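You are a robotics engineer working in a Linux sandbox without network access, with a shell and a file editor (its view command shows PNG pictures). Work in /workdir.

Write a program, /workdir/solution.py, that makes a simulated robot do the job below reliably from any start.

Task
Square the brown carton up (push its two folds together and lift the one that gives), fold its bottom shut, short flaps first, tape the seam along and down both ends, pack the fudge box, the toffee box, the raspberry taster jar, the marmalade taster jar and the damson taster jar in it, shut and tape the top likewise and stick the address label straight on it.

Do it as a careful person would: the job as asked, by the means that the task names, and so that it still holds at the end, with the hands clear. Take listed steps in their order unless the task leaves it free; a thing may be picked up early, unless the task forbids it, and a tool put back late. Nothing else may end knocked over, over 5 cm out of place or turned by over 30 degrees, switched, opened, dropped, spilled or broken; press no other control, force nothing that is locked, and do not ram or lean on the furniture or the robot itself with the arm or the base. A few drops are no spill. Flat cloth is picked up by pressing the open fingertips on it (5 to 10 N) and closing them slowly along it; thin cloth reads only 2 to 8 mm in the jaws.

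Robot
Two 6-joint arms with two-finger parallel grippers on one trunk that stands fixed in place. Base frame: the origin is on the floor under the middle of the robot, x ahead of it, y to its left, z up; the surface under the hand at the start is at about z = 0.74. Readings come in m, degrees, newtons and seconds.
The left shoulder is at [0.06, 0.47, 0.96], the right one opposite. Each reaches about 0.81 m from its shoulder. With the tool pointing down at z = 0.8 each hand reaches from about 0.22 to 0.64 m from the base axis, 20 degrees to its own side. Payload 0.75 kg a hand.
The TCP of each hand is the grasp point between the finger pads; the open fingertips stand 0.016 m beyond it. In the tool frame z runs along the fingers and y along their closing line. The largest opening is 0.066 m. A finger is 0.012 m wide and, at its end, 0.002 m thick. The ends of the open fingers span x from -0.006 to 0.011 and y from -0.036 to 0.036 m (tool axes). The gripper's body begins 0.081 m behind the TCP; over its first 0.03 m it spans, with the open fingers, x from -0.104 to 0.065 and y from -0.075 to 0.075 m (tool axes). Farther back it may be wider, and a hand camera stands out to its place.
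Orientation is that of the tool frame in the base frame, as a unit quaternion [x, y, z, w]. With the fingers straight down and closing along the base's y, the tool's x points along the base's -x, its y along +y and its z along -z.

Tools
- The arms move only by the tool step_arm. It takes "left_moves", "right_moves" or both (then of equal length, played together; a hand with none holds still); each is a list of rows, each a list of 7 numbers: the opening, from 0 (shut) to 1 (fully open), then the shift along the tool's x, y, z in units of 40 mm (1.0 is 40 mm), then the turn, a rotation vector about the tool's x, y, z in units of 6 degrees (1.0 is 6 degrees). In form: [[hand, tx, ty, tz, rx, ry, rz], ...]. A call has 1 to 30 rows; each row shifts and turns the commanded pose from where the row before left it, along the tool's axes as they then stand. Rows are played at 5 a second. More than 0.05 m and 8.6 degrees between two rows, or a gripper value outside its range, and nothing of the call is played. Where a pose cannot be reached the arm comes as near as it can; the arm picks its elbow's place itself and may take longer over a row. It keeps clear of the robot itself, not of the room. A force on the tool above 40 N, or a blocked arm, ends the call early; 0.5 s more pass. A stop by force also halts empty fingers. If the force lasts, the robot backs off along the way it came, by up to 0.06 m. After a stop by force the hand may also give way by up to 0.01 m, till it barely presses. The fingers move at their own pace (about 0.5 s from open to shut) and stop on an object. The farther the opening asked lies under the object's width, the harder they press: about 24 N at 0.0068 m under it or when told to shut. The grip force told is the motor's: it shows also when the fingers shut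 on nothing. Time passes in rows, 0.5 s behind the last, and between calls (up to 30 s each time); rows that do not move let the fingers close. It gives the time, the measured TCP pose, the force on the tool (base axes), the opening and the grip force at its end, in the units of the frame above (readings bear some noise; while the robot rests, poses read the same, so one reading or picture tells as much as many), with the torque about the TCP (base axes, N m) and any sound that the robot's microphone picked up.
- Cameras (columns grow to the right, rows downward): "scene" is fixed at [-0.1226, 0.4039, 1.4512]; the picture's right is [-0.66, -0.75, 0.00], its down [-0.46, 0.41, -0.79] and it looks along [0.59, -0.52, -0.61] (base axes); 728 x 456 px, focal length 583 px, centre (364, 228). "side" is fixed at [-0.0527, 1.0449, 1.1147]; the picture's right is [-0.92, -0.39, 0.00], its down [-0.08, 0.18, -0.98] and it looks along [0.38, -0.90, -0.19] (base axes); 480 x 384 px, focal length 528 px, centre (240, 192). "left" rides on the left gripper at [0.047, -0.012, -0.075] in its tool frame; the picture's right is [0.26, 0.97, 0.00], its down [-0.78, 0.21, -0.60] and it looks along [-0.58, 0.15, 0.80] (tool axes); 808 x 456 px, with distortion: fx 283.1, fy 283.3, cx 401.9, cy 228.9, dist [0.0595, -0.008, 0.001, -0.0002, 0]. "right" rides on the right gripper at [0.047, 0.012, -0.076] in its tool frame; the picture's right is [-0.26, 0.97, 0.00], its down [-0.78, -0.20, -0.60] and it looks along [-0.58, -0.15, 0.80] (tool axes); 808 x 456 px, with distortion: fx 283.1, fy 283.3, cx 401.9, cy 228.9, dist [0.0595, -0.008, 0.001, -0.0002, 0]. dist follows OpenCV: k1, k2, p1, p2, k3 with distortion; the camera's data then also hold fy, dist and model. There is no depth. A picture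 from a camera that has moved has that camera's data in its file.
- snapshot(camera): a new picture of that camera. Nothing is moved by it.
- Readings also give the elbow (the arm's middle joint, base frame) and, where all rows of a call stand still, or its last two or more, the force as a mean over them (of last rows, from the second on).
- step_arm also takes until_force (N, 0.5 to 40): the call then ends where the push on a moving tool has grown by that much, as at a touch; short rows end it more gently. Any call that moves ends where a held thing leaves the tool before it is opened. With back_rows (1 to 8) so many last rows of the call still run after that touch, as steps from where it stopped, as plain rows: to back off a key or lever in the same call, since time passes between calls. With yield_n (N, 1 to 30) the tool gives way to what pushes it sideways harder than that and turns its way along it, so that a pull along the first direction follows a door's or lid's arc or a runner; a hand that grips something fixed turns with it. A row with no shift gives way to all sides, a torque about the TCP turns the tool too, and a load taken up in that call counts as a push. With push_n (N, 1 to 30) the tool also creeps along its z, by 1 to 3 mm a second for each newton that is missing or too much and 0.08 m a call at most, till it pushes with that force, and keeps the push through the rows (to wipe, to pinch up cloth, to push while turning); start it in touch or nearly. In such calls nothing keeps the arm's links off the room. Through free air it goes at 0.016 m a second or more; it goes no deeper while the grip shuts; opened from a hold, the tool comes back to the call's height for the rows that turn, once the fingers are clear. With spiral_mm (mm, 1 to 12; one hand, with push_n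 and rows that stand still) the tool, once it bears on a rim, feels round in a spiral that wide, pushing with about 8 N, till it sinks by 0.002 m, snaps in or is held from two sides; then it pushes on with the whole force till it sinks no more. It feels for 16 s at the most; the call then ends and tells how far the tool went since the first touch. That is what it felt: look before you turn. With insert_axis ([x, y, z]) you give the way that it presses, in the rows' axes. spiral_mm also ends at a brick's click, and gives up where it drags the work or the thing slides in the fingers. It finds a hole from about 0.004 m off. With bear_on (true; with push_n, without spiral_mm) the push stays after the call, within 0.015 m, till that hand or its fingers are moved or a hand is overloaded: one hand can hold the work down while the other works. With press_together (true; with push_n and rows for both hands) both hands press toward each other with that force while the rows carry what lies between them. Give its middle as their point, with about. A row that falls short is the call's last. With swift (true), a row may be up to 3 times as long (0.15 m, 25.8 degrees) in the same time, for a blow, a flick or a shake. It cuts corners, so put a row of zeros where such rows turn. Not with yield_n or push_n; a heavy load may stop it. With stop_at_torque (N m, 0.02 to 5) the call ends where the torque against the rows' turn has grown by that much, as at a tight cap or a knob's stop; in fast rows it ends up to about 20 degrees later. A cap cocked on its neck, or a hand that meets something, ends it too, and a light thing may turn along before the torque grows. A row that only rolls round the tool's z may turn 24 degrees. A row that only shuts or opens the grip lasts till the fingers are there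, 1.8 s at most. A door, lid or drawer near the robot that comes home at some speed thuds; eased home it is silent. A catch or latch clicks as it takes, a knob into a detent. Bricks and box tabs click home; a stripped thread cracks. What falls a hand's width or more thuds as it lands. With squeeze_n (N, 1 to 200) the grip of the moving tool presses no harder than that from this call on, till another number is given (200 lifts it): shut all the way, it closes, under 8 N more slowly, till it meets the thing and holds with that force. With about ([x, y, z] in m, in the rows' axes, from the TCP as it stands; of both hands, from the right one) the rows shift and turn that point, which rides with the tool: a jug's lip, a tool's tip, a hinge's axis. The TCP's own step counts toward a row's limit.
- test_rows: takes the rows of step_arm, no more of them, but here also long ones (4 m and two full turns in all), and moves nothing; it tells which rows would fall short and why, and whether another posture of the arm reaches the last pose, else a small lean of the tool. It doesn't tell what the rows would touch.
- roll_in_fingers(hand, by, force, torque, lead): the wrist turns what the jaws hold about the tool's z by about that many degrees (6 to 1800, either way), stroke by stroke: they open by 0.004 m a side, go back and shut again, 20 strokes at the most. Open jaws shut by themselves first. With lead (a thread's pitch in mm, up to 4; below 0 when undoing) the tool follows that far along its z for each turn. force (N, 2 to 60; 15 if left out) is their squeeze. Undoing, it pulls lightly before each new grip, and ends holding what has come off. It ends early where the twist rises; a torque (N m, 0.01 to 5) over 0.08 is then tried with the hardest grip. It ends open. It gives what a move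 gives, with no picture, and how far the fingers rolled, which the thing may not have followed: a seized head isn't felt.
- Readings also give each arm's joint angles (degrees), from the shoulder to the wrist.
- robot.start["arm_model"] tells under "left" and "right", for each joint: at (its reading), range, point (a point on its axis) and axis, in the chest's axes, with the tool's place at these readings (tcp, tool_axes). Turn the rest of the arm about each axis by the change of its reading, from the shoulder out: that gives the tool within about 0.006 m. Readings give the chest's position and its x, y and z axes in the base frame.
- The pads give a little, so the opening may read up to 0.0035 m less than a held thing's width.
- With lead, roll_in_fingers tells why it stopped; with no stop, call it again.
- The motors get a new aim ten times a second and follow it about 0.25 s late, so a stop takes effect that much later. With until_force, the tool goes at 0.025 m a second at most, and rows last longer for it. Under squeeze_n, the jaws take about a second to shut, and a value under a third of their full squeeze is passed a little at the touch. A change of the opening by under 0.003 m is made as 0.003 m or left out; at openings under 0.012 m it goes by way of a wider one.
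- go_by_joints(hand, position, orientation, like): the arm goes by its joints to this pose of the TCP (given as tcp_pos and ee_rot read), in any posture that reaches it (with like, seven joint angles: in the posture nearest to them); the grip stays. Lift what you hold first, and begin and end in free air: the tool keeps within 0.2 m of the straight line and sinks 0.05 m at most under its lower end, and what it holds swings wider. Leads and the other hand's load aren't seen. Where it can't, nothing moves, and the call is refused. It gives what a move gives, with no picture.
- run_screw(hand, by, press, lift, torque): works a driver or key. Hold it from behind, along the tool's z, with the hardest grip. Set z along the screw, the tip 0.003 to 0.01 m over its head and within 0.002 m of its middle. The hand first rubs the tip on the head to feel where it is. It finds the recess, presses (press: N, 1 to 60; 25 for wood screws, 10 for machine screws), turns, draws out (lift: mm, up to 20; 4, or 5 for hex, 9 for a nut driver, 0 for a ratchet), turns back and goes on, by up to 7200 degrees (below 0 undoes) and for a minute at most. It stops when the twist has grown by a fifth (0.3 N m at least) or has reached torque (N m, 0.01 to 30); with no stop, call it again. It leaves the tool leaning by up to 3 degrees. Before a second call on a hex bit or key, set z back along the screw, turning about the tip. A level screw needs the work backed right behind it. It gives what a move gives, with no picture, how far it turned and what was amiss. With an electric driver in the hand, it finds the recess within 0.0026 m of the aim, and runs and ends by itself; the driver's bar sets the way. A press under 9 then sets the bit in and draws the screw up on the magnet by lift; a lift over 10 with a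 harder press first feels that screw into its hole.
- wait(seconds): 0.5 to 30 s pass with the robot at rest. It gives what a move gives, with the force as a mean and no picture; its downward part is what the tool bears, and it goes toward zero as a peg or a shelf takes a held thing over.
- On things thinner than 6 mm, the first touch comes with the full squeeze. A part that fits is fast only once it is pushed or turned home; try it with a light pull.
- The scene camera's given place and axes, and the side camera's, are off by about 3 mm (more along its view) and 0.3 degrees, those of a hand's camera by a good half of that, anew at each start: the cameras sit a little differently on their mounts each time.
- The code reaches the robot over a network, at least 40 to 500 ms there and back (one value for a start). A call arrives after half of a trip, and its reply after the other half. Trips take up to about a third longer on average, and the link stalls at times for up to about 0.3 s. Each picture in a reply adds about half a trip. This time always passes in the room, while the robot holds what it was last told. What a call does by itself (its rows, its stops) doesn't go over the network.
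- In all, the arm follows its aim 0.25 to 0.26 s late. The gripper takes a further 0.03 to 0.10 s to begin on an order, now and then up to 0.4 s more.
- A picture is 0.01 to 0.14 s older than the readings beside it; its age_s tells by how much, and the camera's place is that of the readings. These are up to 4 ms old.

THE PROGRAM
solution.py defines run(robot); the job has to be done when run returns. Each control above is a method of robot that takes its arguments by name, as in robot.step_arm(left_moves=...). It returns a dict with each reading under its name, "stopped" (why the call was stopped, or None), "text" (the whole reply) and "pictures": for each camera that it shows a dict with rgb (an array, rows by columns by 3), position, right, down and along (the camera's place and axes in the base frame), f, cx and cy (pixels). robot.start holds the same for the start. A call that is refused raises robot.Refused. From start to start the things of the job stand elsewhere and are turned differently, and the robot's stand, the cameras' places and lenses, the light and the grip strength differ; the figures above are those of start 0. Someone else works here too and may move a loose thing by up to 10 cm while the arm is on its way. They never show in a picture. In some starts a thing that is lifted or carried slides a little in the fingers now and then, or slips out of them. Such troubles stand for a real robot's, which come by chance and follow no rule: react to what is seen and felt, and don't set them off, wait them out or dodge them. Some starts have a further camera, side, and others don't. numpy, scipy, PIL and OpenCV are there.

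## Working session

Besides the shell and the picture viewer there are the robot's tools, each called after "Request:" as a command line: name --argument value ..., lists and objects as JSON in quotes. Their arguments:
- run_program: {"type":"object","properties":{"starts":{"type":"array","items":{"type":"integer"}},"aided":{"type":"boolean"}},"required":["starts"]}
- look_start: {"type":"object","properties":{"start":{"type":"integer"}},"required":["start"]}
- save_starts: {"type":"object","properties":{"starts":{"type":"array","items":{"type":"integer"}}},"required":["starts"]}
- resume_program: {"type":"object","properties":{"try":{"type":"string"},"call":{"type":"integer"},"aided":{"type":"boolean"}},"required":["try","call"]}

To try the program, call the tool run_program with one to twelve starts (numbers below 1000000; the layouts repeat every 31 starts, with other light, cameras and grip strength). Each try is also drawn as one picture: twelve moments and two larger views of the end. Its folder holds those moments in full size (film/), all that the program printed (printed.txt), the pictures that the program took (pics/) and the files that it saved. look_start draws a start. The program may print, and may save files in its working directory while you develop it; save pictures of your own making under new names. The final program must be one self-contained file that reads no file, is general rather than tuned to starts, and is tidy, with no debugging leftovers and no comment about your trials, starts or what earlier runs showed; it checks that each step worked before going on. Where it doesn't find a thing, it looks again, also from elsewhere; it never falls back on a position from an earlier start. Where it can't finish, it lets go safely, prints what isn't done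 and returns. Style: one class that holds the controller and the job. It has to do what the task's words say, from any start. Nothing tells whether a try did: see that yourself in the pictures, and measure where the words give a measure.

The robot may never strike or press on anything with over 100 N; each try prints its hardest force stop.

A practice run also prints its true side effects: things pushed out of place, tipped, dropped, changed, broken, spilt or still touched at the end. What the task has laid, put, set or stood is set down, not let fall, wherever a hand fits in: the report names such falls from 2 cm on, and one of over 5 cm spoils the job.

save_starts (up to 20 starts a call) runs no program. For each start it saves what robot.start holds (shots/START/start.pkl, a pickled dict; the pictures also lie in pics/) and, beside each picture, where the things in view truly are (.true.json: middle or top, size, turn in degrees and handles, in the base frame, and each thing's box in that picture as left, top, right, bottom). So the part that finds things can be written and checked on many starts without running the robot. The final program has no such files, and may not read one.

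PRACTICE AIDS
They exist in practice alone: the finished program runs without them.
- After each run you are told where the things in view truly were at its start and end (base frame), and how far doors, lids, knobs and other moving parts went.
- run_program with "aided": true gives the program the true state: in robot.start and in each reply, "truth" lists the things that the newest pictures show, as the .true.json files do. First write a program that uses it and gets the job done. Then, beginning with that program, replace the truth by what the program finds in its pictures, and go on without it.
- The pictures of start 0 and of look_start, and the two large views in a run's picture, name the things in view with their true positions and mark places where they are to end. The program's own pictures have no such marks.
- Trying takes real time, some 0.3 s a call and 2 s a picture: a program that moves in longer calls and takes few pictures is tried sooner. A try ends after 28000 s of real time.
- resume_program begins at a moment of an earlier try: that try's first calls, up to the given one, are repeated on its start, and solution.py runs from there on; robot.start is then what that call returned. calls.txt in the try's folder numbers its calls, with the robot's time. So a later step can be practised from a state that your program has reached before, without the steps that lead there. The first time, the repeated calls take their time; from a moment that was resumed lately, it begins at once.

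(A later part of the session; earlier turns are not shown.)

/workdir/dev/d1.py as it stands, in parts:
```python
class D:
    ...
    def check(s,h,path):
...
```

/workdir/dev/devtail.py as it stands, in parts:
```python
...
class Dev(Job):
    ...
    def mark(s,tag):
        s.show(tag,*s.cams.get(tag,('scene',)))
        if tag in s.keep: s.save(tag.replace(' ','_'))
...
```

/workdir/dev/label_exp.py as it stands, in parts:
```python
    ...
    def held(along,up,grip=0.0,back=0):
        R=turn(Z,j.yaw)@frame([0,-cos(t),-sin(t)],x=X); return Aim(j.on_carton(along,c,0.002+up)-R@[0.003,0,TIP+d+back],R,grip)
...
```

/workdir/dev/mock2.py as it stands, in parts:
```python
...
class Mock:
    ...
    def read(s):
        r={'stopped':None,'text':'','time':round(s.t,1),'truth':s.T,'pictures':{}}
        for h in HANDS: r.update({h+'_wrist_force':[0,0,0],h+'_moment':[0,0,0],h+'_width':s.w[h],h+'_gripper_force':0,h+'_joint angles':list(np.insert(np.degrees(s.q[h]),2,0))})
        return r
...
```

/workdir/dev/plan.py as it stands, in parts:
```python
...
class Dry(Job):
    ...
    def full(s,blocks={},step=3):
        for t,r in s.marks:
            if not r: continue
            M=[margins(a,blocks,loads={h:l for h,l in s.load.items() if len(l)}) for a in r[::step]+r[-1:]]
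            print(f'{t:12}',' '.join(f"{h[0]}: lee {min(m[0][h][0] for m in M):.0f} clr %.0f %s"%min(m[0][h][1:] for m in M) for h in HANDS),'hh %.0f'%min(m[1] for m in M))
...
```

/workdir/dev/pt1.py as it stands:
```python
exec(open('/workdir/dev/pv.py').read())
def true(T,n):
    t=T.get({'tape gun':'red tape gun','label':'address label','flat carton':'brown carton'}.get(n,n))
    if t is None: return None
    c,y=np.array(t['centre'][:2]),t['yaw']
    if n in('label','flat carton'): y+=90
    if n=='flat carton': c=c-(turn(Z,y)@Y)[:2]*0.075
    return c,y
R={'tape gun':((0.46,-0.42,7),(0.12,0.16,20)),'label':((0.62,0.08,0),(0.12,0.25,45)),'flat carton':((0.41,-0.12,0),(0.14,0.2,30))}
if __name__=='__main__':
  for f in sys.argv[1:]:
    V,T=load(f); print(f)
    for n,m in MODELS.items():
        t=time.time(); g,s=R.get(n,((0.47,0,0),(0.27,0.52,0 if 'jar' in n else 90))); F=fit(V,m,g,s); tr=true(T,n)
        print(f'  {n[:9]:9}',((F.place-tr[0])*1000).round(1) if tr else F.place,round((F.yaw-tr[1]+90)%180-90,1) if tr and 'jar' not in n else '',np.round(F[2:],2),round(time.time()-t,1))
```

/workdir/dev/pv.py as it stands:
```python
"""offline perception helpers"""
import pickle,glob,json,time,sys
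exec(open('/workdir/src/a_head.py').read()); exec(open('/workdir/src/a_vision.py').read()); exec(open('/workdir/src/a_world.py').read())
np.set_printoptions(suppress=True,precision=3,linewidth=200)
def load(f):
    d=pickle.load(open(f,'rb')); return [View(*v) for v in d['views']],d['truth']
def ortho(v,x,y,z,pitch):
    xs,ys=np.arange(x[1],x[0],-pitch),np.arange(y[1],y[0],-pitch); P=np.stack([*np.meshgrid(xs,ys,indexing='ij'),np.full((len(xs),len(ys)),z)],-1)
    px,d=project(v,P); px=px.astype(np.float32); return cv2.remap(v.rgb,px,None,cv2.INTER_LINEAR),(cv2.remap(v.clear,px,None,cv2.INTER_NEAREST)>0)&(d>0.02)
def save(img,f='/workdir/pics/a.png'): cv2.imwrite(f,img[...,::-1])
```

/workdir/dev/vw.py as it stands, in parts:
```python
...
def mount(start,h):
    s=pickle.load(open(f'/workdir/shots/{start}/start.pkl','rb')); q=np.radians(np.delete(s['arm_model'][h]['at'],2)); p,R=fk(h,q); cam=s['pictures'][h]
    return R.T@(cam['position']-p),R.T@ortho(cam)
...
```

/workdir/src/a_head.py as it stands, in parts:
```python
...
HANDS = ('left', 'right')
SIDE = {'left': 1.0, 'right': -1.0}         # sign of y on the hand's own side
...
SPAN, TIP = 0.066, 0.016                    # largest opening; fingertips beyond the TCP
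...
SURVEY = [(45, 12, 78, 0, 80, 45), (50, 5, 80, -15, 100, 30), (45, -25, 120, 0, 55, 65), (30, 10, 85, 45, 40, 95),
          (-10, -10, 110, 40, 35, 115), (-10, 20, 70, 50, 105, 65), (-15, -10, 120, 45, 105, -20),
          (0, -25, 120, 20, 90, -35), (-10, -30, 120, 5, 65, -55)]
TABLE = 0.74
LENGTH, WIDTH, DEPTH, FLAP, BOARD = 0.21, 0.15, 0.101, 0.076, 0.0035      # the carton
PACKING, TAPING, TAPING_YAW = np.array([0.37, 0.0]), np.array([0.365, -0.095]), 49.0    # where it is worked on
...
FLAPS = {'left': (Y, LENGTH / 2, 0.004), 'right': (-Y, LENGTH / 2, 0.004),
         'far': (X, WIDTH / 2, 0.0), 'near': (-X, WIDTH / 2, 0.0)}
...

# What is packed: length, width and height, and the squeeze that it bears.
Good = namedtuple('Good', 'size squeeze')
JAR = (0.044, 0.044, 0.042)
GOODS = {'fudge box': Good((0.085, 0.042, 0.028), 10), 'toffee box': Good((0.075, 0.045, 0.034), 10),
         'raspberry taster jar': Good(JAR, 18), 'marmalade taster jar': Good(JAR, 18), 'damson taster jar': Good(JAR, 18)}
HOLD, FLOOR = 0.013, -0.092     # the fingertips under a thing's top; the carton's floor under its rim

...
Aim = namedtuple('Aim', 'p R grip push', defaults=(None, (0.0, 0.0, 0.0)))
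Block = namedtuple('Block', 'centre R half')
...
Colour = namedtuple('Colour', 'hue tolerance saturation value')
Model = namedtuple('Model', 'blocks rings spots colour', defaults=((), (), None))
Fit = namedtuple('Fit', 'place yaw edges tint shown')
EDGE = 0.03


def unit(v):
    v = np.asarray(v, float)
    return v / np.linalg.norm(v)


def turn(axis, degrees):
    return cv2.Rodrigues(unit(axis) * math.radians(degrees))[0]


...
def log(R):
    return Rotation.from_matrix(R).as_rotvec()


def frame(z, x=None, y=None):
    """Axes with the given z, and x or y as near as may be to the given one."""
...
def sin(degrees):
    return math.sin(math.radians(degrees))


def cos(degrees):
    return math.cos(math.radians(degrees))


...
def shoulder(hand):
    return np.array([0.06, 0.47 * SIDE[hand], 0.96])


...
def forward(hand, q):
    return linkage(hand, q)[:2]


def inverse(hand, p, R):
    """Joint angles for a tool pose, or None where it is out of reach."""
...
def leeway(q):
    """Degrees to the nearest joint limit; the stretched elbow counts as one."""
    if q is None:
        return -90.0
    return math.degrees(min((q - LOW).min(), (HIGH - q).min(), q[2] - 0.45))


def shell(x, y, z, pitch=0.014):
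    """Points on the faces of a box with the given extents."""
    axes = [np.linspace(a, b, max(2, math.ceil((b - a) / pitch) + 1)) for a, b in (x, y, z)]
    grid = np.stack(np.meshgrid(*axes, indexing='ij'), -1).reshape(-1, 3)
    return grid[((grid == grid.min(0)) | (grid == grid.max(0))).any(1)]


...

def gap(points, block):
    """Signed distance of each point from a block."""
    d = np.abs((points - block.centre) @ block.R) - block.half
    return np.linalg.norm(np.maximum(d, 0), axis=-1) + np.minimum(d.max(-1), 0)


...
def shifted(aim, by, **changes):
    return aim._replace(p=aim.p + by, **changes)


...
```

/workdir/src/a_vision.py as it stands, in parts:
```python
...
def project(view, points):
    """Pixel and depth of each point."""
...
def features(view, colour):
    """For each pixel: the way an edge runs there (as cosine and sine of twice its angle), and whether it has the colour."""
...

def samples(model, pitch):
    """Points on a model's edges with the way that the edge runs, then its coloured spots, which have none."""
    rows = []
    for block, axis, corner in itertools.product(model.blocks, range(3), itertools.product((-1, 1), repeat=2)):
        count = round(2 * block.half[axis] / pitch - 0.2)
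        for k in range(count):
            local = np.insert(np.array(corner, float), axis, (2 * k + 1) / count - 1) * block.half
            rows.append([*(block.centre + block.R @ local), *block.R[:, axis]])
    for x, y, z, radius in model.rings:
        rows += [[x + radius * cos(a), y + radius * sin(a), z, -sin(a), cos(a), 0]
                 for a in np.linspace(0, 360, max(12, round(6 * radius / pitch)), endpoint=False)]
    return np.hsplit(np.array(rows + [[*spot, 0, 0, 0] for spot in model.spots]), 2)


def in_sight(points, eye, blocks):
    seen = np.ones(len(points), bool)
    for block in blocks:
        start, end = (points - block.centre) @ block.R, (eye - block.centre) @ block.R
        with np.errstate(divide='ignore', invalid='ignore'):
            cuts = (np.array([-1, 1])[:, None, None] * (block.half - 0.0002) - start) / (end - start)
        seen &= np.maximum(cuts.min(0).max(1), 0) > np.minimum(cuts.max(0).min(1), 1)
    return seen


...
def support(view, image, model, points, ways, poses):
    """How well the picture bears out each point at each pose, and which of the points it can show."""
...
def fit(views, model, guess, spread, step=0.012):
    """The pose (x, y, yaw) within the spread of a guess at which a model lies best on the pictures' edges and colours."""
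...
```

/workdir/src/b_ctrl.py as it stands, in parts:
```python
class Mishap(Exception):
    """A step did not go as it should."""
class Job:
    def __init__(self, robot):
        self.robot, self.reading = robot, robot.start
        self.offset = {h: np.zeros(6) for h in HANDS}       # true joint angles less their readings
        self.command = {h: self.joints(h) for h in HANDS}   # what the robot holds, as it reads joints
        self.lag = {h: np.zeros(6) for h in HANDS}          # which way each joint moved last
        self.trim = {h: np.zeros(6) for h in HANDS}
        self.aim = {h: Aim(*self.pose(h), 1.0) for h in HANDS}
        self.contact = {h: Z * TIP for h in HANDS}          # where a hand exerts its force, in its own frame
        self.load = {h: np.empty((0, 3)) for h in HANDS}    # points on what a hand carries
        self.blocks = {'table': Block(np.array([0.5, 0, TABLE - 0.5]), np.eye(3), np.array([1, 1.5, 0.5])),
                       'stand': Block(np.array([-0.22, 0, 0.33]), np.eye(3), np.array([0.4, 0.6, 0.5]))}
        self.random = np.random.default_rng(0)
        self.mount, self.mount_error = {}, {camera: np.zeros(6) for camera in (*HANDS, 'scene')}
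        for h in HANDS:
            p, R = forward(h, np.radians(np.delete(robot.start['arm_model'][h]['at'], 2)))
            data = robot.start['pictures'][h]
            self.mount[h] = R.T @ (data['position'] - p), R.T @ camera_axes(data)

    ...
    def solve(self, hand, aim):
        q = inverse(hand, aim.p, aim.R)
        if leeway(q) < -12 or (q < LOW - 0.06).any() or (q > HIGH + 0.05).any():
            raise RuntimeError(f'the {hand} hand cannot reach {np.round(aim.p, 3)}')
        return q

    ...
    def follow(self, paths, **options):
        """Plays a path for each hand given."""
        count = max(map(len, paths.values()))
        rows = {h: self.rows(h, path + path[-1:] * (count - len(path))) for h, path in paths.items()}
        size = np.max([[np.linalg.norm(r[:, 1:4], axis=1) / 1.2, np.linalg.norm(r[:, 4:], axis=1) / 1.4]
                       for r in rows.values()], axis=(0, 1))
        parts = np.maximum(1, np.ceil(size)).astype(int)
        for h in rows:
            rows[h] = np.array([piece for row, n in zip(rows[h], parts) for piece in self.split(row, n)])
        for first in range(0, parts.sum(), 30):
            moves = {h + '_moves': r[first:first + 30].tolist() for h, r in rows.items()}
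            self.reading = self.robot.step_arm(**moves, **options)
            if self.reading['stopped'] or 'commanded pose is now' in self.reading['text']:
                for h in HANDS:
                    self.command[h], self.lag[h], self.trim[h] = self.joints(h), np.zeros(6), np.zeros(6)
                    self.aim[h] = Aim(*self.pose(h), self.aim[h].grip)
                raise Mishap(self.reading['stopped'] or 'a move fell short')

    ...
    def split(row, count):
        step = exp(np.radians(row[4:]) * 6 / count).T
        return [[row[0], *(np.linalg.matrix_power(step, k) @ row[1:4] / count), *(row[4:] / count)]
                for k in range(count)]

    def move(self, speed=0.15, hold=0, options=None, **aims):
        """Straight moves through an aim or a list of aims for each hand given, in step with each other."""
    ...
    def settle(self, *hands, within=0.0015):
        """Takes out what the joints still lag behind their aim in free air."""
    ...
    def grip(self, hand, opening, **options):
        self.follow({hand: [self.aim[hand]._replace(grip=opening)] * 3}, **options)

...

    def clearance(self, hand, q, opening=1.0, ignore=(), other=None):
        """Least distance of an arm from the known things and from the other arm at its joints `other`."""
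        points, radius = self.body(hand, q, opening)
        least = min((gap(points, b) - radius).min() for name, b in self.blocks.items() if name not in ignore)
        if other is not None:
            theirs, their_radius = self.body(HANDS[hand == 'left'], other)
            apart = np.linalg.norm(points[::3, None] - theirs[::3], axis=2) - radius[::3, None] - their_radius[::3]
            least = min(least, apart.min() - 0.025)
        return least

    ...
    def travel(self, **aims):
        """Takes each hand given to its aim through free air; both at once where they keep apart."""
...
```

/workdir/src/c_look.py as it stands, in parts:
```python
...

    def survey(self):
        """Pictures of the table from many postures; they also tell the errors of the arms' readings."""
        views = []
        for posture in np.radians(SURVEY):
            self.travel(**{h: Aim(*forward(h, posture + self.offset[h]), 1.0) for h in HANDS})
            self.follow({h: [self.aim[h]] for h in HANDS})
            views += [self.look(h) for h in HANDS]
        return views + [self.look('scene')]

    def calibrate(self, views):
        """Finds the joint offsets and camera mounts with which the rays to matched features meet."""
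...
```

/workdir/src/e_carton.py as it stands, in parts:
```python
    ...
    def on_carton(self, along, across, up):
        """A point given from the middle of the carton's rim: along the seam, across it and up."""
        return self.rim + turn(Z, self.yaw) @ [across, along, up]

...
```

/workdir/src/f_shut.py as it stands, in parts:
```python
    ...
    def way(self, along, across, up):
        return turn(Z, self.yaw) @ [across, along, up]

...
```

```bash
cd /workdir; python3 - <<'E'
s=open('src/a_vision.py').read()
a=s.index('def samples(model, pitch):'); b=s.index('def in_sight(')
s=s[:a]+'''def samples(model, pitch):
    """Points on a model's edges with the way that the edge runs, then its coloured spots, which have none."""
    rows = [np.c_[np.reshape(model.spots, (-1, 3)), np.zeros((len(model.spots), 3))]]
    for block, axis in itertools.product(model.blocks, range(3)):
        count = round(2 * block.half[axis] / pitch - 0.2)
        ticks = [(2 * np.arange(count) + 1) / max(count, 1) - 1 if k == axis else (-1, 1) for k in range(3)]
        points = block.centre + (np.stack(np.meshgrid(*ticks), -1).reshape(-1, 3) * block.half) @ block.R.T
        rows.append(np.c_[points, np.tile(block.R[:, axis], (len(points), 1))])
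    for x, y, z, radius in model.rings:
        rows.append([[x + radius * cos(a), y + radius * sin(a), z, -sin(a), cos(a), 0]
                     for a in np.linspace(0, 360, max(12, round(6 * radius / pitch)), endpoint=False)])
    return np.hsplit(np.vstack(rows), 2)


'''+s[b:]
s+='''

def likeliest(views, make, values, found):
    """The value for which the model made of it, lying as found, is best borne out by the pictures."""
    images, pose = [cv2.GaussianBlur(features(v, None), (0, 0), 2) for v in views], np.r_[found.place, math.radians(found.yaw)]

    def score(value):
        model = make(value)
        points, ways = samples(model, 0.008)
        rated = [support(v, image, model, points, ways, pose[None]) for v, image in zip(views, images)]
        return sum((values[0] - 0.1)[shown].sum() for values, shown in rated)
    return max(values, key=score)


def top_view(views, points):
    """The colour at each of an array of points, as most pictures have it: hue, saturation and value."""
    layers = []
    for view in views:
        pixels, depth = project(view, points)
        shown = cv2.remap(view.clear, pixels.astype(np.float32), None, cv2.INTER_NEAREST) * (depth > 0.03) > 0
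        layers.append(np.ma.array(cv2.remap(view.rgb, pixels.astype(np.float32), None, cv2.INTER_LINEAR), mask=np.dstack([~shown] * 3)))
    return cv2.split(cv2.cvtColor(np.ma.median(np.ma.stack(layers), axis=0).filled(0).astype(np.float32) / 255, cv2.COLOR_RGB2HSV))
'''
open('src/a_vision.py','w').write(s)
s=open('src/a_head.py').read()
s=s.replace("""# What is packed: length, width and height, and the squeeze that it bears.
Good = namedtuple('Good', 'size squeeze')
JAR = (0.044, 0.044, 0.042)
GOODS = {'fudge box': Good((0.085, 0.042, 0.028), 10), 'toffee box': Good((0.075, 0.045, 0.034), 10),
         'raspberry taster jar': Good(JAR, 18), 'marmalade taster jar': Good(JAR, 18), 'damson taster jar': Good(JAR, 18)}
""","""# What is packed, in turn: its size, the squeeze that it bears, its place along and across the carton,
# and how the hand tilts toward its camera and leans along the carton to put it there.
Good = namedtuple('Good', 'size squeeze along across tilt lean')
JAR = (0.044, 0.044, 0.042)
GOODS = {'fudge box': Good((0.085, 0.042, 0.028), 10, -0.062, 0.012, 10, -23),
         'toffee box': Good((0.075, 0.045, 0.034), 10, 0.063, 0.014, 10, 23),
         'raspberry taster jar': Good(JAR, 18, -0.015, 0.044, 20, 0),
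         'marmalade taster jar': Good(JAR, 18, -0.015, -0.044, -8, 0),
         'damson taster jar': Good(JAR, 18, 0.014, 0.0, 5, 0)}
LABEL, FEEDER = (0.114, 0.076), 0.815       # the label's size, and its height where it is taken
""")
s=s.replace("EDGE = 0.03\n","EDGE = 0.03     # the slope in a picture's log brightness, a pixel, that counts as half an edge\n")
open('src/a_head.py','w').write(s)
E
cat > src/a_world.py <<'E'


def slab(x, y, z):
    """An upright block with the given extents."""
    low, high = np.array([x, y, z], float).T
    return Block((low + high) / 2, np.eye(3), (high - low) / 2)


def moved(block, place, yaw, margin=0.0):
    R = turn(Z, yaw)
    return Block(np.r_[place[:2], 0] + R @ block.centre, R @ block.R, block.half + margin)


def jar_model(colour):
    top, radius = TABLE + JAR[2], JAR[0] / 2
    return Model((), [(0, 0, top, radius)], [(0.013 * cos(a), 0.013 * sin(a), top) for a in range(0, 360, 60)], colour)


def box_model(size, colour):
    x, y, top = size[0] / 2, size[1] / 2, TABLE + size[2]
    spots = [(a * (x - 0.008), b * (y - 0.006), top) for a in np.linspace(-1, 1, 5) for b in (-1, 1)]
    return Model([slab((-x, x), (-y, y), (TABLE, top))], (), spots, colour)


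def gun_model():
    """Its handle, the roll with its hub, and the roller."""
    x, y, top = 0.035, 0.0095, TABLE + 0.054
    spots = [(a, -0.0145, TABLE + 0.04) for a in np.linspace(-0.137, -0.037, 6)]
    spots += [(x + 0.026 * cos(a), y + 0.026 * sin(a), top) for a in range(0, 360, 60)]
    rings = [(x, y, top, 0.054), (x, y, top, 0.036), (0.144, -0.049, top, 0.012)]
    return Model([slab((-0.15, -0.027), (-0.0255, -0.0035), (TABLE + 0.013, TABLE + 0.043))], rings, spots, RED)


def label_model(height):
    x, y = np.array(LABEL) / 2
    spots = [(a, b, height) for a in np.linspace(-0.045, 0.045, 5) for b in (-0.033, 0.033)]
    return Model([slab((-x, x), (-y, y), (height - 0.0005, height))], (), spots, WHITE)


def flat_model():
    """The flat carton's upper walls, a short and a long one, with their flaps."""
    half, blocks = (LENGTH + WIDTH) / 2, []
    for (a, b), top, flap, slot in (((half - WIDTH, half), 0.009, FLAP - 0.004, 0.003), ((-half, half - WIDTH), 0.012, FLAP, 0.001)):
        blocks.append(slab((-DEPTH / 2, DEPTH / 2), (a, b), (TABLE, TABLE + top)))
        blocks += [slab(sorted((s * DEPTH / 2, s * (DEPTH / 2 + flap))), (a + slot, b - slot), (TABLE, TABLE + top)) for s in (-1, 1)]
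    return Model(blocks)


def tube_model(opened):
    """The carton lying on a long wall, with its short walls raised by so many degrees."""
    up, foot, reach = np.array([0, -cos(opened), sin(opened)]), Z * (TABLE + BOARD / 2), DEPTH / 2 + FLAP
    walls = [Block(foot + up * k * (WIDTH + BOARD), np.eye(3), np.array([reach, LENGTH / 2, BOARD / 2])) for k in (0, 1)]
    walls += [Block(foot + up * (WIDTH + BOARD) / 2 + Y * s * (LENGTH + BOARD) / 2, np.column_stack([X, up, np.cross(X, up)]),
                    np.array([reach - 0.004, WIDTH / 2, BOARD / 2])) for s in (-1, 1)]
    return Model(walls)


def carton_model(rim, flaps):
    """The standing carton: four walls, then its upper flaps, each folded in by its angle."""
    walls, leaves = [], []
    for name, (out, half, sunk) in FLAPS.items():
        side, width = np.cross(Z, out), (LENGTH + WIDTH) / 2 - half
        walls.append(Block(out * (half + BOARD / 2) + Z * (rim - sunk + TABLE) / 2, np.column_stack([out, side, Z]),
                           np.array([BOARD / 2, width + BOARD / 2, (rim - sunk - TABLE) / 2])))
        R = turn(-side, flaps[name]) @ walls[-1].R
        leaves.append(Block(out * (half + BOARD / 2) + Z * (rim - sunk) + R[:, 2] * FLAP / 2, R, np.array([BOARD / 2, width - 0.002, FLAP / 2])))
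    return Model(walls + leaves)


RED, WHITE = Colour(4, 12, (0.35, 1), 0.2), Colour(0, 180, (-1, 0.22), 0.55)
MODELS = {'fudge box': box_model(GOODS['fudge box'].size, Colour(214, 16, (0.28, 1), 0.15)),
          'toffee box': box_model(GOODS['toffee box'].size, Colour(135, 30, (0.28, 1), 0.15)),
          'raspberry taster jar': jar_model(RED),
          'marmalade taster jar': jar_model(Colour(28, 9, (0.68, 1), 0.4)),
          'damson taster jar': jar_model(Colour(290, 30, (0.2, 1), 0.15)),
          'tape gun': gun_model(), 'label': label_model(FEEDER), 'carton': flat_model()}

# The room that each thing takes up, and how far it may be turned at the start.
BULK = {name: [slab(*np.outer(good.size[:2], [-0.5, 0.5]), (TABLE, TABLE + good.size[2]))] for name, good in GOODS.items()}
BULK['tape gun'] = [slab((-0.153, -0.02), (-0.03, -0.004), (TABLE, TABLE + 0.044)),
                    slab((-0.02, 0.087), (-0.045, 0.06), (TABLE, TABLE + 0.058)),
                    slab((0.08, 0.153), (-0.063, -0.015), (TABLE, TABLE + 0.058))]
BULK['label'] = [slab((-0.057, 0.0), (-0.038, 0.038), (FEEDER - 0.003, FEEDER)), slab((-0.03, 0.095), (-0.057, 0.057), (TABLE, FEEDER))]
BULK['carton'] = [slab((-0.127, 0.127), (-0.18, 0.18), (TABLE, TABLE + 0.012))]
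TURNS = {name: 0 if 'jar' in name else 90 if name in GOODS else 45 for name in MODELS}

# The part of the table that is searched, as points a centimetre apart.
GRID = np.stack(np.meshgrid(np.arange(0.19, 0.85, 0.01), np.arange(-0.7, 0.7, 0.01), TABLE, indexing='ij'), -1)[:, :, 0]
E
sed -i "s/'flat carton'/'carton'/g" dev/pt1.py; python3 dev/pt1.py runs/062_start12/survey.views; cat > /tmp/t.py <<'E'
exec(open('/workdir/dev/pv.py').read())
out=[]
for s in (0,12,15):
    V,T=load(f'runs/062_start{s}/survey.views'); hue,sat,val=top_view(V,GRID); m=[np.median(c) for c in (hue,sat,val)]
    bare=(np.abs(hue-m[0])<8)&(np.abs(sat-m[1])<0.13)&(val>0.55*m[2]); white=(sat<0.22)&(val>0.75*m[2])
    out.append(np.kron((bare*120+white*255).astype(np.uint8)[::-1,::-1],np.ones((3,3),np.uint8))); print(m)
cv2.imwrite('pics/a.png',np.hstack(out))
E
python3 /tmp/t.py
```

```text
runs/062_start12/survey.views
  fudge box [-5.  -0.9] 0.1 [ 0.78  0.82 10.21] 5.6
  toffee bo [-5.5 -2.2] -0.2 [ 0.74  0.68 10.5 ] 5.1
  raspberry [-3.7 -0.9]  [0.85 1.   8.62] 1.2
  marmalade [-3.5 -1.5]  [0.81 0.84 9.38] 1.3
  damson ta [-4.5 -1.6]  [0.9 1.  6.5] 1.2
  tape gun  [-3.5 -2.5] 0.5 [0.77 0.95 6.21] 2.7
  label     [-4.5 -1.2] 0.0 [0.89 0.99 9.58] 2.2
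  carton    [-5.2 -1. ] -0.1 [0.51 0.   5.01] 11.1
[np.float32(34.68748), np.float32(0.43478253), np.float32(0.5803922)]
[np.float32(34.074062), np.float32(0.41994742), np.float32(0.72156864)]
[np.float32(34.137917), np.float32(0.4890109), np.float32(0.6313726)]
```

View /workdir/pics/a.png

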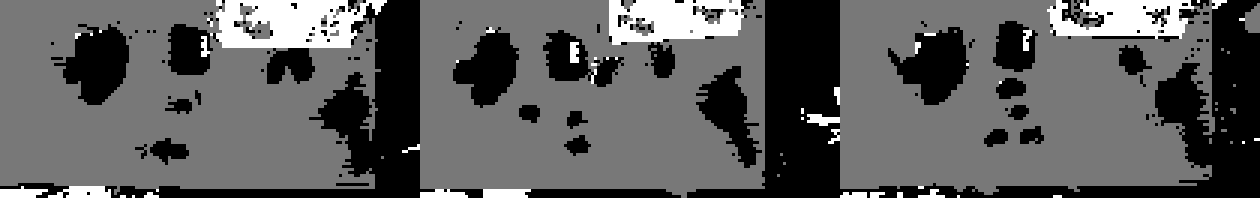

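```bash
cd /workdir; cp -r src /tmp/src_old; python3 - <<'E'
s=open('src/a_head.py').read()
a=s.index('# What is packed, in turn'); b=s.index('LABEL, FEEDER')
s=s[:a]+"""# What is packed: its size, the squeeze that it bears, and the places for its kind in the order of filling.
# A place lies along and across the carton; the hand tilts toward its camera and leans along the carton for it.
Good, Slot = namedtuple('Good', 'size squeeze slots'), namedtuple('Slot', 'along across tilt lean')
JAR = Good((0.044, 0.044, 0.042), 18, (Slot(-0.015, 0.044, 20, 0), Slot(-0.015, -0.044, -8, 0), Slot(0.014, 0.0, 5, 0)))
GOODS = {'fudge box': Good((0.085, 0.042, 0.028), 10, (Slot(-0.062, 0.012, 10, -23),)),
         'toffee box': Good((0.075, 0.045, 0.034), 10, (Slot(0.063, 0.014, 10, 23),)),
         'raspberry taster jar': JAR, 'marmalade taster jar': JAR, 'damson taster jar': JAR}
"""+s[b:]
s=s.replace('''def gap(points, block):
    """Signed distance of each point from a block."""
    d = np.abs((points - block.centre) @ block.R) - block.half
    return np.linalg.norm(np.maximum(d, 0), axis=-1) + np.minimum(d.max(-1), 0)
''','''def gap(points, blocks):
    """Signed distance of each point from the nearest of the blocks."""
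    centre, R, half = map(np.array, zip(*blocks))
    x, y, z = np.moveaxis(np.abs((points - centre[:, None]) @ R) - half[:, None], -1, 0)
    outside = np.sqrt(np.maximum(x, 0) ** 2 + np.maximum(y, 0) ** 2 + np.maximum(z, 0) ** 2)
    return (outside + np.minimum(np.maximum(np.maximum(x, y), z), 0)).min(0)
''')
open('src/a_head.py','w').write(s)
s=open('src/a_world.py').read()
s=s.replace("TABLE + JAR[2], JAR[0] / 2","TABLE + JAR.size[2], JAR.size[0] / 2")
s=s.replace("""TURNS = {name: 0 if 'jar' in name else 90 if name in GOODS else 45 for name in MODELS}
""","""TURNS = {name: 0 if GOODS.get(name) is JAR else 90 if name in GOODS else 45 for name in MODELS}
FLARED = {'left': 0, 'right': 0, 'far': -50, 'near': -50}
UPRIGHT, UPSIDE_DOWN = TABLE + DEPTH + 0.002, TABLE + DEPTH + FLAP      # the height of the carton's rim
WORKPLACE = slab((0, 0.51), (-0.3, 0.37), (TABLE, 1))
""")
open('src/a_world.py','w').write(s)
s=open('src/b_ctrl.py').read()
s=s.replace("""        self.blocks = {'table': Block(np.array([0.5, 0, TABLE - 0.5]), np.eye(3), np.array([1, 1.5, 0.5])),
                       'stand': Block(np.array([-0.22, 0, 0.33]), np.eye(3), np.array([0.4, 0.6, 0.5]))}
""","""        self.blocks = {'table': [slab((-0.5, 1.5), (-1.5, 1.5), (0, TABLE))], 'stand': [slab((-0.6, 0.18), (-0.6, 0.6), (0, 0.83))]}
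        self.places, self.packed, self.keep_out = {}, [], []
        self.rim, self.yaw, self.flaps = None, 0.0, dict.fromkeys(FLAPS, 0)
""")
s=s.replace("raise RuntimeError(","raise Mishap(")
s=s.replace("""    def clearance(self, hand, q, opening=1.0, ignore=(), other=None):""","""    def obstacles(self, *but):
        return [block for name, blocks in self.blocks.items() if name not in but for block in blocks]

    def clearance(self, hand, q, opening=1.0, blocks=None, other=None):""")
s=s.replace("least = min((gap(points, b) - radius).min() for name, b in self.blocks.items() if name not in ignore)","least = (gap(points, blocks or self.obstacles()) - radius).min()")
open('src/b_ctrl.py','w').write(s)
s=open('src/c_look.py').read()
s=s.replace('''    def survey(self):
        """Pictures of the table from many postures; they also tell the errors of the arms' readings."""
        views = []
        for posture in np.radians(SURVEY):
            self.travel(**{h: Aim(*forward(h, posture + self.offset[h]), 1.0) for h in HANDS})
            self.follow({h: [self.aim[h]] for h in HANDS})
            views += [self.look(h) for h in HANDS]
        return views + [self.look('scene')]
''','''    def pictures(self, *cameras):
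        """Lets the arms come to rest first."""
        self.follow({h: [self.aim[h]] for h in HANDS if h in cameras})
        return [self.look(camera) for camera in cameras]

    def survey(self, swing):
        """Pictures of the table from many postures; they also tell the errors of the arms' readings."""
        views = []
        for posture in np.radians(np.add(SURVEY, [swing, 0, 0, 0, 0, 2 * swing])):
            self.travel(**{h: Aim(*forward(h, posture + self.offset[h]), 1.0) for h in HANDS})
            views += self.pictures(*HANDS)
        return views + [self.look('scene')]
''')
s+='''
    def study(self):
        """Calibrates the arms and finds the things; it looks again from other postures where that fails."""
        self.blocks['unknown'] = [slab((0.25, 0.75), (-0.6, 0.6), (TABLE, 0.86)), slab((0.69, 1), (-0.7, 0.7), (TABLE, 1.1))]
        views = self.calibrate(self.survey(self.random.uniform(-8, 0) if self.offset['left'].any() else 0))
        for name, model in MODELS.items():
            found = fit(views, model, (0.47, 0, 0), (0.25, 0.55, TURNS[name]), 0.022 if name == 'carton' else 0.016)
            self.check(believed(found, model), f'the {name} is nowhere to be seen')
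            self.record(name, found.place, found.yaw)
        self.map_table(views)
        del self.blocks['unknown']

    def map_table(self, views):
        """Notes how much bare table there is round each point of the grid, and where the leaflet stands."""
        hue, saturation, value = colours = top_view(views, GRID)
        usual = [np.median(channel) for channel in colours]
        bare = (np.abs(hue - usual[0]) < 8) & (np.abs(saturation - usual[1]) < 0.13) & (value > 0.55 * usual[2])
        bare |= gap(GRID.reshape(-1, 3), [self.blocks[name][0] for name in GOODS]).reshape(bare.shape) < 0.04
        self.room = cv2.distanceTransform(np.pad(cv2.medianBlur(bare.astype(np.uint8), 3), 1), cv2.DIST_L2, 5)[1:-1, 1:-1] * 0.01
        white = (saturation < 0.22) & (value > 0.75 * usual[2]) & (GRID[..., 0] > 0.6)
        count, patches = cv2.connectedComponents(cv2.morphologyEx(white.astype(np.uint8), cv2.MORPH_OPEN, np.ones((3, 3))))
        if count > 1:
            x, y, _ = GRID[patches == 1 + np.bincount(patches.ravel())[1:].argmax()].T
            self.blocks['leaflet'] = [slab((np.percentile(x, 8), 1), (y.min(), y.max()), (TABLE, 1.05))]

    def record(self, name, place, yaw):
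        self.places[name] = np.array(place[:2]), yaw
        self.blocks[name] = [moved(block, place, yaw) for block in BULK[name]]

    def record_carton(self, rim, yaw, **flaps):
        self.rim, self.yaw, self.flaps = np.array(rim), yaw, {**self.flaps, **flaps}
        self.blocks['carton'] = [moved(block, rim, yaw, 0.004) for block in carton_model(rim[2], self.flaps).blocks]

    def view_aim(self, hand, target, bearing):
        """A clear posture near the present one in which the hand's camera sees the target between the fingers."""
        sight, here = frame([-0.34, 0.09 * SIDE[hand], 0.94], x=X), self.solve(hand, self.aim[hand])
        out, options = unit((target - shoulder(hand)) * [1, 1, 0]), []
        for aside, slope, roll in itertools.product((0, -25, 25), (52, 66), range(0, 360, 30)):
            look = turn(Z, bearing + aside) @ out * cos(slope) - Z * sin(slope)
            R = turn(look, roll) @ frame(look, x=Z) @ sight.T
            aim = Aim(target - look * 0.3 - R @ self.mount[hand][0], R, 1.0)
            q = inverse(hand, aim.p, R)
            if leeway(q) > 4:
                options.append((min(self.clearance(hand, q) / 0.04, 1) - 0.1 * np.linalg.norm(q - here) - abs(aside) / 200 - slope / 200, aim))
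        self.check(options, f'the {hand} hand cannot look at {np.round(target, 2)}')
        return max(options, key=lambda option: option[0])[1]

    def find(self, name, model, target, yaw, turns, hands, from_here=False):
        """Looks for a thing near where it was, from one side after another; gives its fit and the pictures."""
        for bearing in (None,) * from_here + (0, 40, -40):
            if bearing is not None:
                self.travel(**{h: self.view_aim(h, target, bearing * SIDE[h]) for h in hands})
            views, reach = self.pictures(*hands, 'scene'), 0.11 if not bearing else 0.22
            found = fit(views, model, (*target[:2], yaw), (reach, reach, turns))
            if believed(found, model) and fit(views[:-1], model, (*found.place, found.yaw), (0, 0, 0), 0).shown > 0.4:
                return found, views
        raise Mishap(f'the {name} is nowhere to be seen')

    def locate(self, name, *hands, from_here=False):
        """Finds a thing again; tells how far it is from where it was."""
        place, yaw = self.places[name]
        target = np.r_[place, self.blocks[name][0].centre[2]]
        found, _ = self.find(name, MODELS[name], target, yaw if name not in GOODS else 0, TURNS[name], hands, from_here)
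        self.record(name, found.place, found.yaw)
        return np.linalg.norm(found.place - place)

    def locate_carton(self, *flaps):
        """Finds the standing carton again, and the angles of the flaps named."""
        height = self.rim[2]
        found, views = self.find('carton', carton_model(height, self.flaps), self.rim - Z * 0.02, self.yaw, 20, HANDS)
        for flap in flaps:
            self.flaps[flap] = likeliest(views, lambda angle: carton_model(height, {**self.flaps, flap: angle}), range(-75, 96, 5), found)
        if flaps:
            found = fit(views, carton_model(height, self.flaps), (*found.place, found.yaw), (0.006, 0.006, 3), 0.004)
        self.record_carton(np.r_[found.place, height], found.yaw)
'''
open('src/c_look.py','w').write(s)
s=open('src/a_vision.py').read()
s=s.replace("def likeliest(",'''def believed(found, model):
    return found.shown > 0.4 and (found.edges > 0.45 and found.tint > 0.4 if model.colour else found.edges > 0.25)


def likeliest(''')
open('src/a_vision.py','w').write(s)
E
cat > src/d_goods.py <<'E'

    # ---------------------------------------------------------------- picking things up and setting them down

    @staticmethod
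    def upright_aim(point, heading, tilt, grip):
        """Fingertips at a point with the jaws level; the tool leans toward its camera by the tilt."""
        R = turn(Z, heading) @ frame(-Z, x=-X) @ turn(Y, -tilt)
        return Aim(point - R @ [0.003, 0, TIP], R, grip)

    @staticmethod
    def finger_aim(hand, point, push=(0, 0, 0), grip=0.0):
        """Fingertips at a point, the tool leaning toward its shoulder no more than the reach needs."""
        out = unit((point - shoulder(hand)) * [1, 1, 0])
        frames = [frame(out * sin(tilt) - Z * cos(tilt), x=-out - Z) for tilt in range(0, 55, 3)]
        aims = [Aim(point - R @ [0.003, 0, TIP], R, grip, push) for R in frames]
        return max(aims, key=lambda a: min(leeway(inverse(hand, a.p, a.R)), 12) - a.R[2, 2])

    @staticmethod
    def above(hand, aim, up):
        """Higher up, and leant toward the hand's shoulder as far as the reach needs."""
        axis = np.cross(Z, aim.p - shoulder(hand))
        aims = (shifted(aim, Z * up, R=turn(axis, -tilt) @ aim.R) for tilt in range(0, 40, 2))
        return next((a for a in aims if leeway(inverse(hand, a.p, a.R)) >= 4), shifted(aim, Z * up))

    def ease(self, hand, aims, blocks):
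        """How comfortably a hand takes the aims among the blocks, up to 1; below zero it cannot."""
        qs = [inverse(hand, aim.p, aim.R) for aim in aims]
        slack = min(map(leeway, qs))
        if slack < 2:
            return -1.0
        return min(slack / 15, 1.0, *((self.clearance(hand, q, aim.grip, blocks) - 0.002) / 0.012 for q, aim in zip(qs, aims)))

    def grasp(self, hand, name, place, yaw, tilts, blocks=None):
        """The easiest way for a hand to hold a thing that stands there."""
        good, now, options = GOODS[name], self.aim[hand].R, []
        for tilt, heading in itertools.product(tilts, range(-180, 180, 15) if good is JAR else (yaw, yaw + 180)):
            aim = self.upright_aim(np.r_[place, TABLE + good.size[2] - HOLD], heading, tilt, 1.0)
            ease = self.ease(hand, [shifted(aim, Z * up) for up in (0, 0.035, 0.07)], blocks or self.obstacles('table', name))
            options.append(Grasp(ease - 0.02 * np.linalg.norm(log(now.T @ aim.R)) - abs(tilt) / 400, hand, aim, heading, tilt))
        return max(options, key=lambda option: option.ease)

    def slot(self, name):
        return GOODS[name].slots[sum(GOODS[other] is GOODS[name] for other in self.packed)]

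    def packing_grasp(self, name, place, yaw):
        """The easiest grasp with which a thing can go from there into the open carton."""
        blocks = self.obstacles('table', name)
        if self.keep_out:
            blocks += [moved(block, PACKING, 0, 0.008) for block in carton_model(UPRIGHT, FLARED).blocks]
        return max((self.grasp(h, name, place, yaw, [self.slot(name).tilt], blocks) for h in HANDS), key=lambda grasp: grasp.ease)

    def free_at(self, name, places, yaw, margin, blocks):
        """Whether a thing at each of the places would be that far from all the blocks."""
        good = GOODS[name]
        ends = np.outer(np.linspace(-0.5, 0.5, 3), turn(Z, yaw)[:, 0]) * (good.size[0] - good.size[1])
        points = np.c_[places, np.full(len(places), TABLE + 0.005)][:, None] + ends
        return gap(points.reshape(-1, 3), blocks).reshape(-1, 3).min(1) > good.size[1] * (0.5 if good is JAR else 0.62) + margin

    def in_the_way(self, name):
        place, yaw = self.places[name]
        return bool(self.keep_out) and not self.free_at(name, place[None], yaw, -0.004, self.keep_out)[0]

    def spots(self, name, hand, yaw, margin):
        """Places for a thing on bare table and near the hand, the handiest first."""
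        spots = GRID[::2, ::2][self.room[::2, ::2] > GOODS[name].size[0] / 2 + 0.02][:, :2]
        reach = np.linalg.norm(spots - shoulder(hand)[:2], axis=1)
        good = self.free_at(name, spots, yaw, margin, self.obstacles('table', name)) & (reach < 0.62) & (reach > 0.24)
        cost = np.linalg.norm(spots - self.places[name][0], axis=1) + np.maximum(reach - 0.45, 0) * 0.8
        return spots[good][np.argsort(cost[good])]

    def pick(self, name, hand, tilt):
        for _ in range(4):
            grasp = self.grasp(hand, name, *self.places[name], [tilt])
            self.check(grasp.ease > 0, f'the {name} cannot be taken where it is')
            self.travel(**{hand: shifted(grasp.aim, Z * 0.07)})
            if self.locate(name, hand, from_here=True) < 0.015 and np.linalg.norm(self.aim[hand].p - grasp.aim.p) < 0.08:
                break
        else:
            raise Mishap(f'the {name} does not stay where it is')
        place, yaw = self.places[name]
        askew = 0 if GOODS[name] is JAR else (yaw - grasp.heading + 90) % 180 - 90
        aim = self.upright_aim(np.r_[place, TABLE + GOODS[name].size[2] - HOLD], grasp.heading + askew, tilt, 1.0)
        self.move(0.1, **{hand: [shifted(aim, Z * 0.06), shifted(aim, Z * 0.025)]})
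        self.settle(hand, within=0.003)
        self.move(0.06, **{hand: aim})
        self.settle(hand, within=0.002)
        self.follow({hand: [aim._replace(grip=0.0)] * 6}, squeeze_n=GOODS[name].squeeze)
        self.check_hold(hand, name)
        thing = self.blocks[name][0]
        self.load[hand] = (shell(*np.outer(thing.half, [-1, 1])) @ thing.R.T + thing.centre - aim.p) @ aim.R
        self.held[hand] = name
        self.move(0.1, **{hand: shifted(self.aim[hand], Z * 0.07)})
        self.check_hold(hand, name)
        self.mark('picked')

    def check_hold(self, hand, name):
        self.check(abs(self.width(hand) - GOODS[name].size[1]) < 0.006, f'the {name} is not in the fingers')

    def put(self, hand, aim, approach):
        """Sets down what the hand holds, by way of the aims given, and goes back the same way."""
        self.travel(**{hand: approach[0]})
        self.settle(hand, within=0.003)
        self.check_hold(hand, self.held[hand])
        self.move(0.08, **{hand: [*approach[1:], shifted(aim, Z * 0.012)]})
        self.settle(hand, within=0.002)
        self.move(0.04, hold=1, **{hand: aim})
        self.mark('set')
        opening = min(1.0, self.width(hand) / SPAN + 0.17)
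        self.let_go(hand, opening)
        self.move(0.1, **{hand: [a._replace(grip=opening) for a in (shifted(aim, -aim.R[:, 2] * 0.02), *approach[::-1])]})

    def let_go(self, hand, opening):
        self.grip(hand, opening, squeeze_n=200)
        self.held[hand], self.load[hand], self.contact[hand] = None, np.empty((0, 3)), Z * TIP

    def carry(self, name):
        """Takes a thing to a spot from which it can be packed; tells whether there was a way to."""
        grasps = [self.grasp(h, name, *self.places[name], (0, 12, 24, 36, -12)) for h in HANDS]
        for ease, hand, _, _, tilt in sorted(grasps, key=lambda grasp: -grasp.ease - 0.3 * (grasp.hand == 'left')):
            for yaw in (0, 45, -45)[:(ease > 0.1) * (1 if GOODS[name] is JAR else 3)]:
                spots = self.spots(name, hand, yaw, 0.03)
                for spot in spots[self.free_at(name, spots, yaw, 0.01, self.keep_out)][:40] if self.keep_out else spots[:40]:
                    down = self.grasp(hand, name, spot, yaw, [tilt])
                    if down.ease > 0.4 and self.packing_grasp(name, spot, yaw).ease > 0.5:
                        self.pick(name, hand, tilt)
                        self.put(hand, down.aim._replace(grip=0.0), [shifted(down.aim, Z * 0.07, grip=0.0)])
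                        self.record(name, spot, yaw)
                        return True
        return False

    def drag_aims(self, name, hand, start, goal):
        top = TABLE + GOODS[name].size[2]
        return [self.finger_aim(hand, np.r_[start + (goal - start) * t, top]) for t in np.linspace(0, 1, 5)]

    def drag(self, name):
        """Draws a box that cannot be taken where it is to a better spot under a fingertip; tells whether it did."""
        (place, yaw), blocks, options = self.places[name], self.obstacles('table', name), []
        for hand in HANDS if GOODS[name] is not JAR else ():
            for spot in self.spots(name, hand, yaw, 0.008)[:120]:
                far = np.linalg.norm(spot - place)
                if 0.015 < far < 0.3 and self.free_at(name, np.linspace(place, spot, 12)[2:], yaw, -0.002, blocks).all():
                    off = not self.keep_out or self.free_at(name, spot[None], yaw, 0.005, self.keep_out)[0]
                    worth = 2 * min(self.packing_grasp(name, spot, yaw).ease, 0.6) * off
                    worth = max(worth, min(self.grasp(hand, name, spot, yaw, (0, 12, 24, 36)).ease, 0.6) * (hand == 'left'))
                    if worth > 0.3 and self.ease(hand, self.drag_aims(name, hand, place, spot), blocks) > 0:
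                        options.append((worth - far, hand, spot))
        if not options:
            return False
        _, hand, spot = max(options, key=lambda option: option[0])
        self.travel(**{hand: shifted(self.drag_aims(name, hand, place, spot)[0], Z * 0.06, grip=1.0)})
        if self.locate(name, hand, from_here=True) < 0.01:
            aims = self.drag_aims(name, hand, self.places[name][0], spot)
            self.travel(**{hand: shifted(aims[0], Z * 0.03)})
            self.settle(hand, within=0.003)
            self.move(0.05, **{hand: [aims[0], *(aim._replace(push=-Z * 4) for aim in aims), aims[-1]]})
            self.move(**{hand: [shifted(aims[-1], Z * 0.02), shifted(aims[-1], Z * 0.06, grip=1.0)]})
            self.record(name, spot, yaw)
            self.locate(name, hand, from_here=True)
        return True

    def arrange(self, amiss):
        """Moves things until none is amiss, or none of those that are can be moved."""
        for _ in range(16):
            names = sorted(filter(amiss, self.unpacked()), key=lambda name: self.places[name][0][0] - self.places[name][0][1])
            try:
                if not (any(self.carry(name) for name in names) or any(self.drag(name) for name in names)):
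                    return
            except Mishap as mishap:
                self.recover(mishap)

    def unpacked(self):
        return [name for name in GOODS if name not in self.packed]

    def hard_to_pack(self, name):
        return self.in_the_way(name) or self.packing_grasp(name, *self.places[name]).ease < 0.25
E
cat > src/i_pack.py <<'E'

    # ---------------------------------------------------------------- packing

    def pack_next(self):
        """The boxes go in first. The hand enters midway between the short flaps and leans to bring a box to the end."""
        due = [name for name in self.unpacked() if GOODS[name] is not JAR] or self.unpacked()
        if all(map(self.hard_to_pack, due)):
            self.arrange(lambda name: name in due and all(map(self.hard_to_pack, due)))
        self.locate_carton()
        grasps = {name: self.packing_grasp(name, *self.places[name]) for name in due}
        name = max(due, key=lambda name: grasps[name].ease)
        hand, (along, across, tilt, lean), (_, width, height) = grasps[name].hand, self.slot(name), GOODS[name].size
        self.pick(name, hand, tilt)
        middle = self.upright_aim(self.on_carton(0, across, -0.035), self.yaw, tilt, 0.0)
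        R = turn(self.way(0, 1, 0), lean) @ middle.R
        tips = self.on_carton(along, across, FLOOR + (height - HOLD) * cos(lean) + width / 2 * abs(sin(lean)))
        self.make_way(hand)
        self.put(hand, Aim(tips - R @ [0.003, 0, TIP], R, 0.0), [self.above(hand, middle, up) for up in (0.14, 0.09, 0.04, 0)])
        self.packed.append(name)
        del self.blocks[name]
        self.mark('packed')
E
sed -i "s/^Fit = namedtuple.*/&\nGrasp = namedtuple('Grasp', 'ease hand aim heading tilt')/" src/a_head.py
```

```text
(no output)
```

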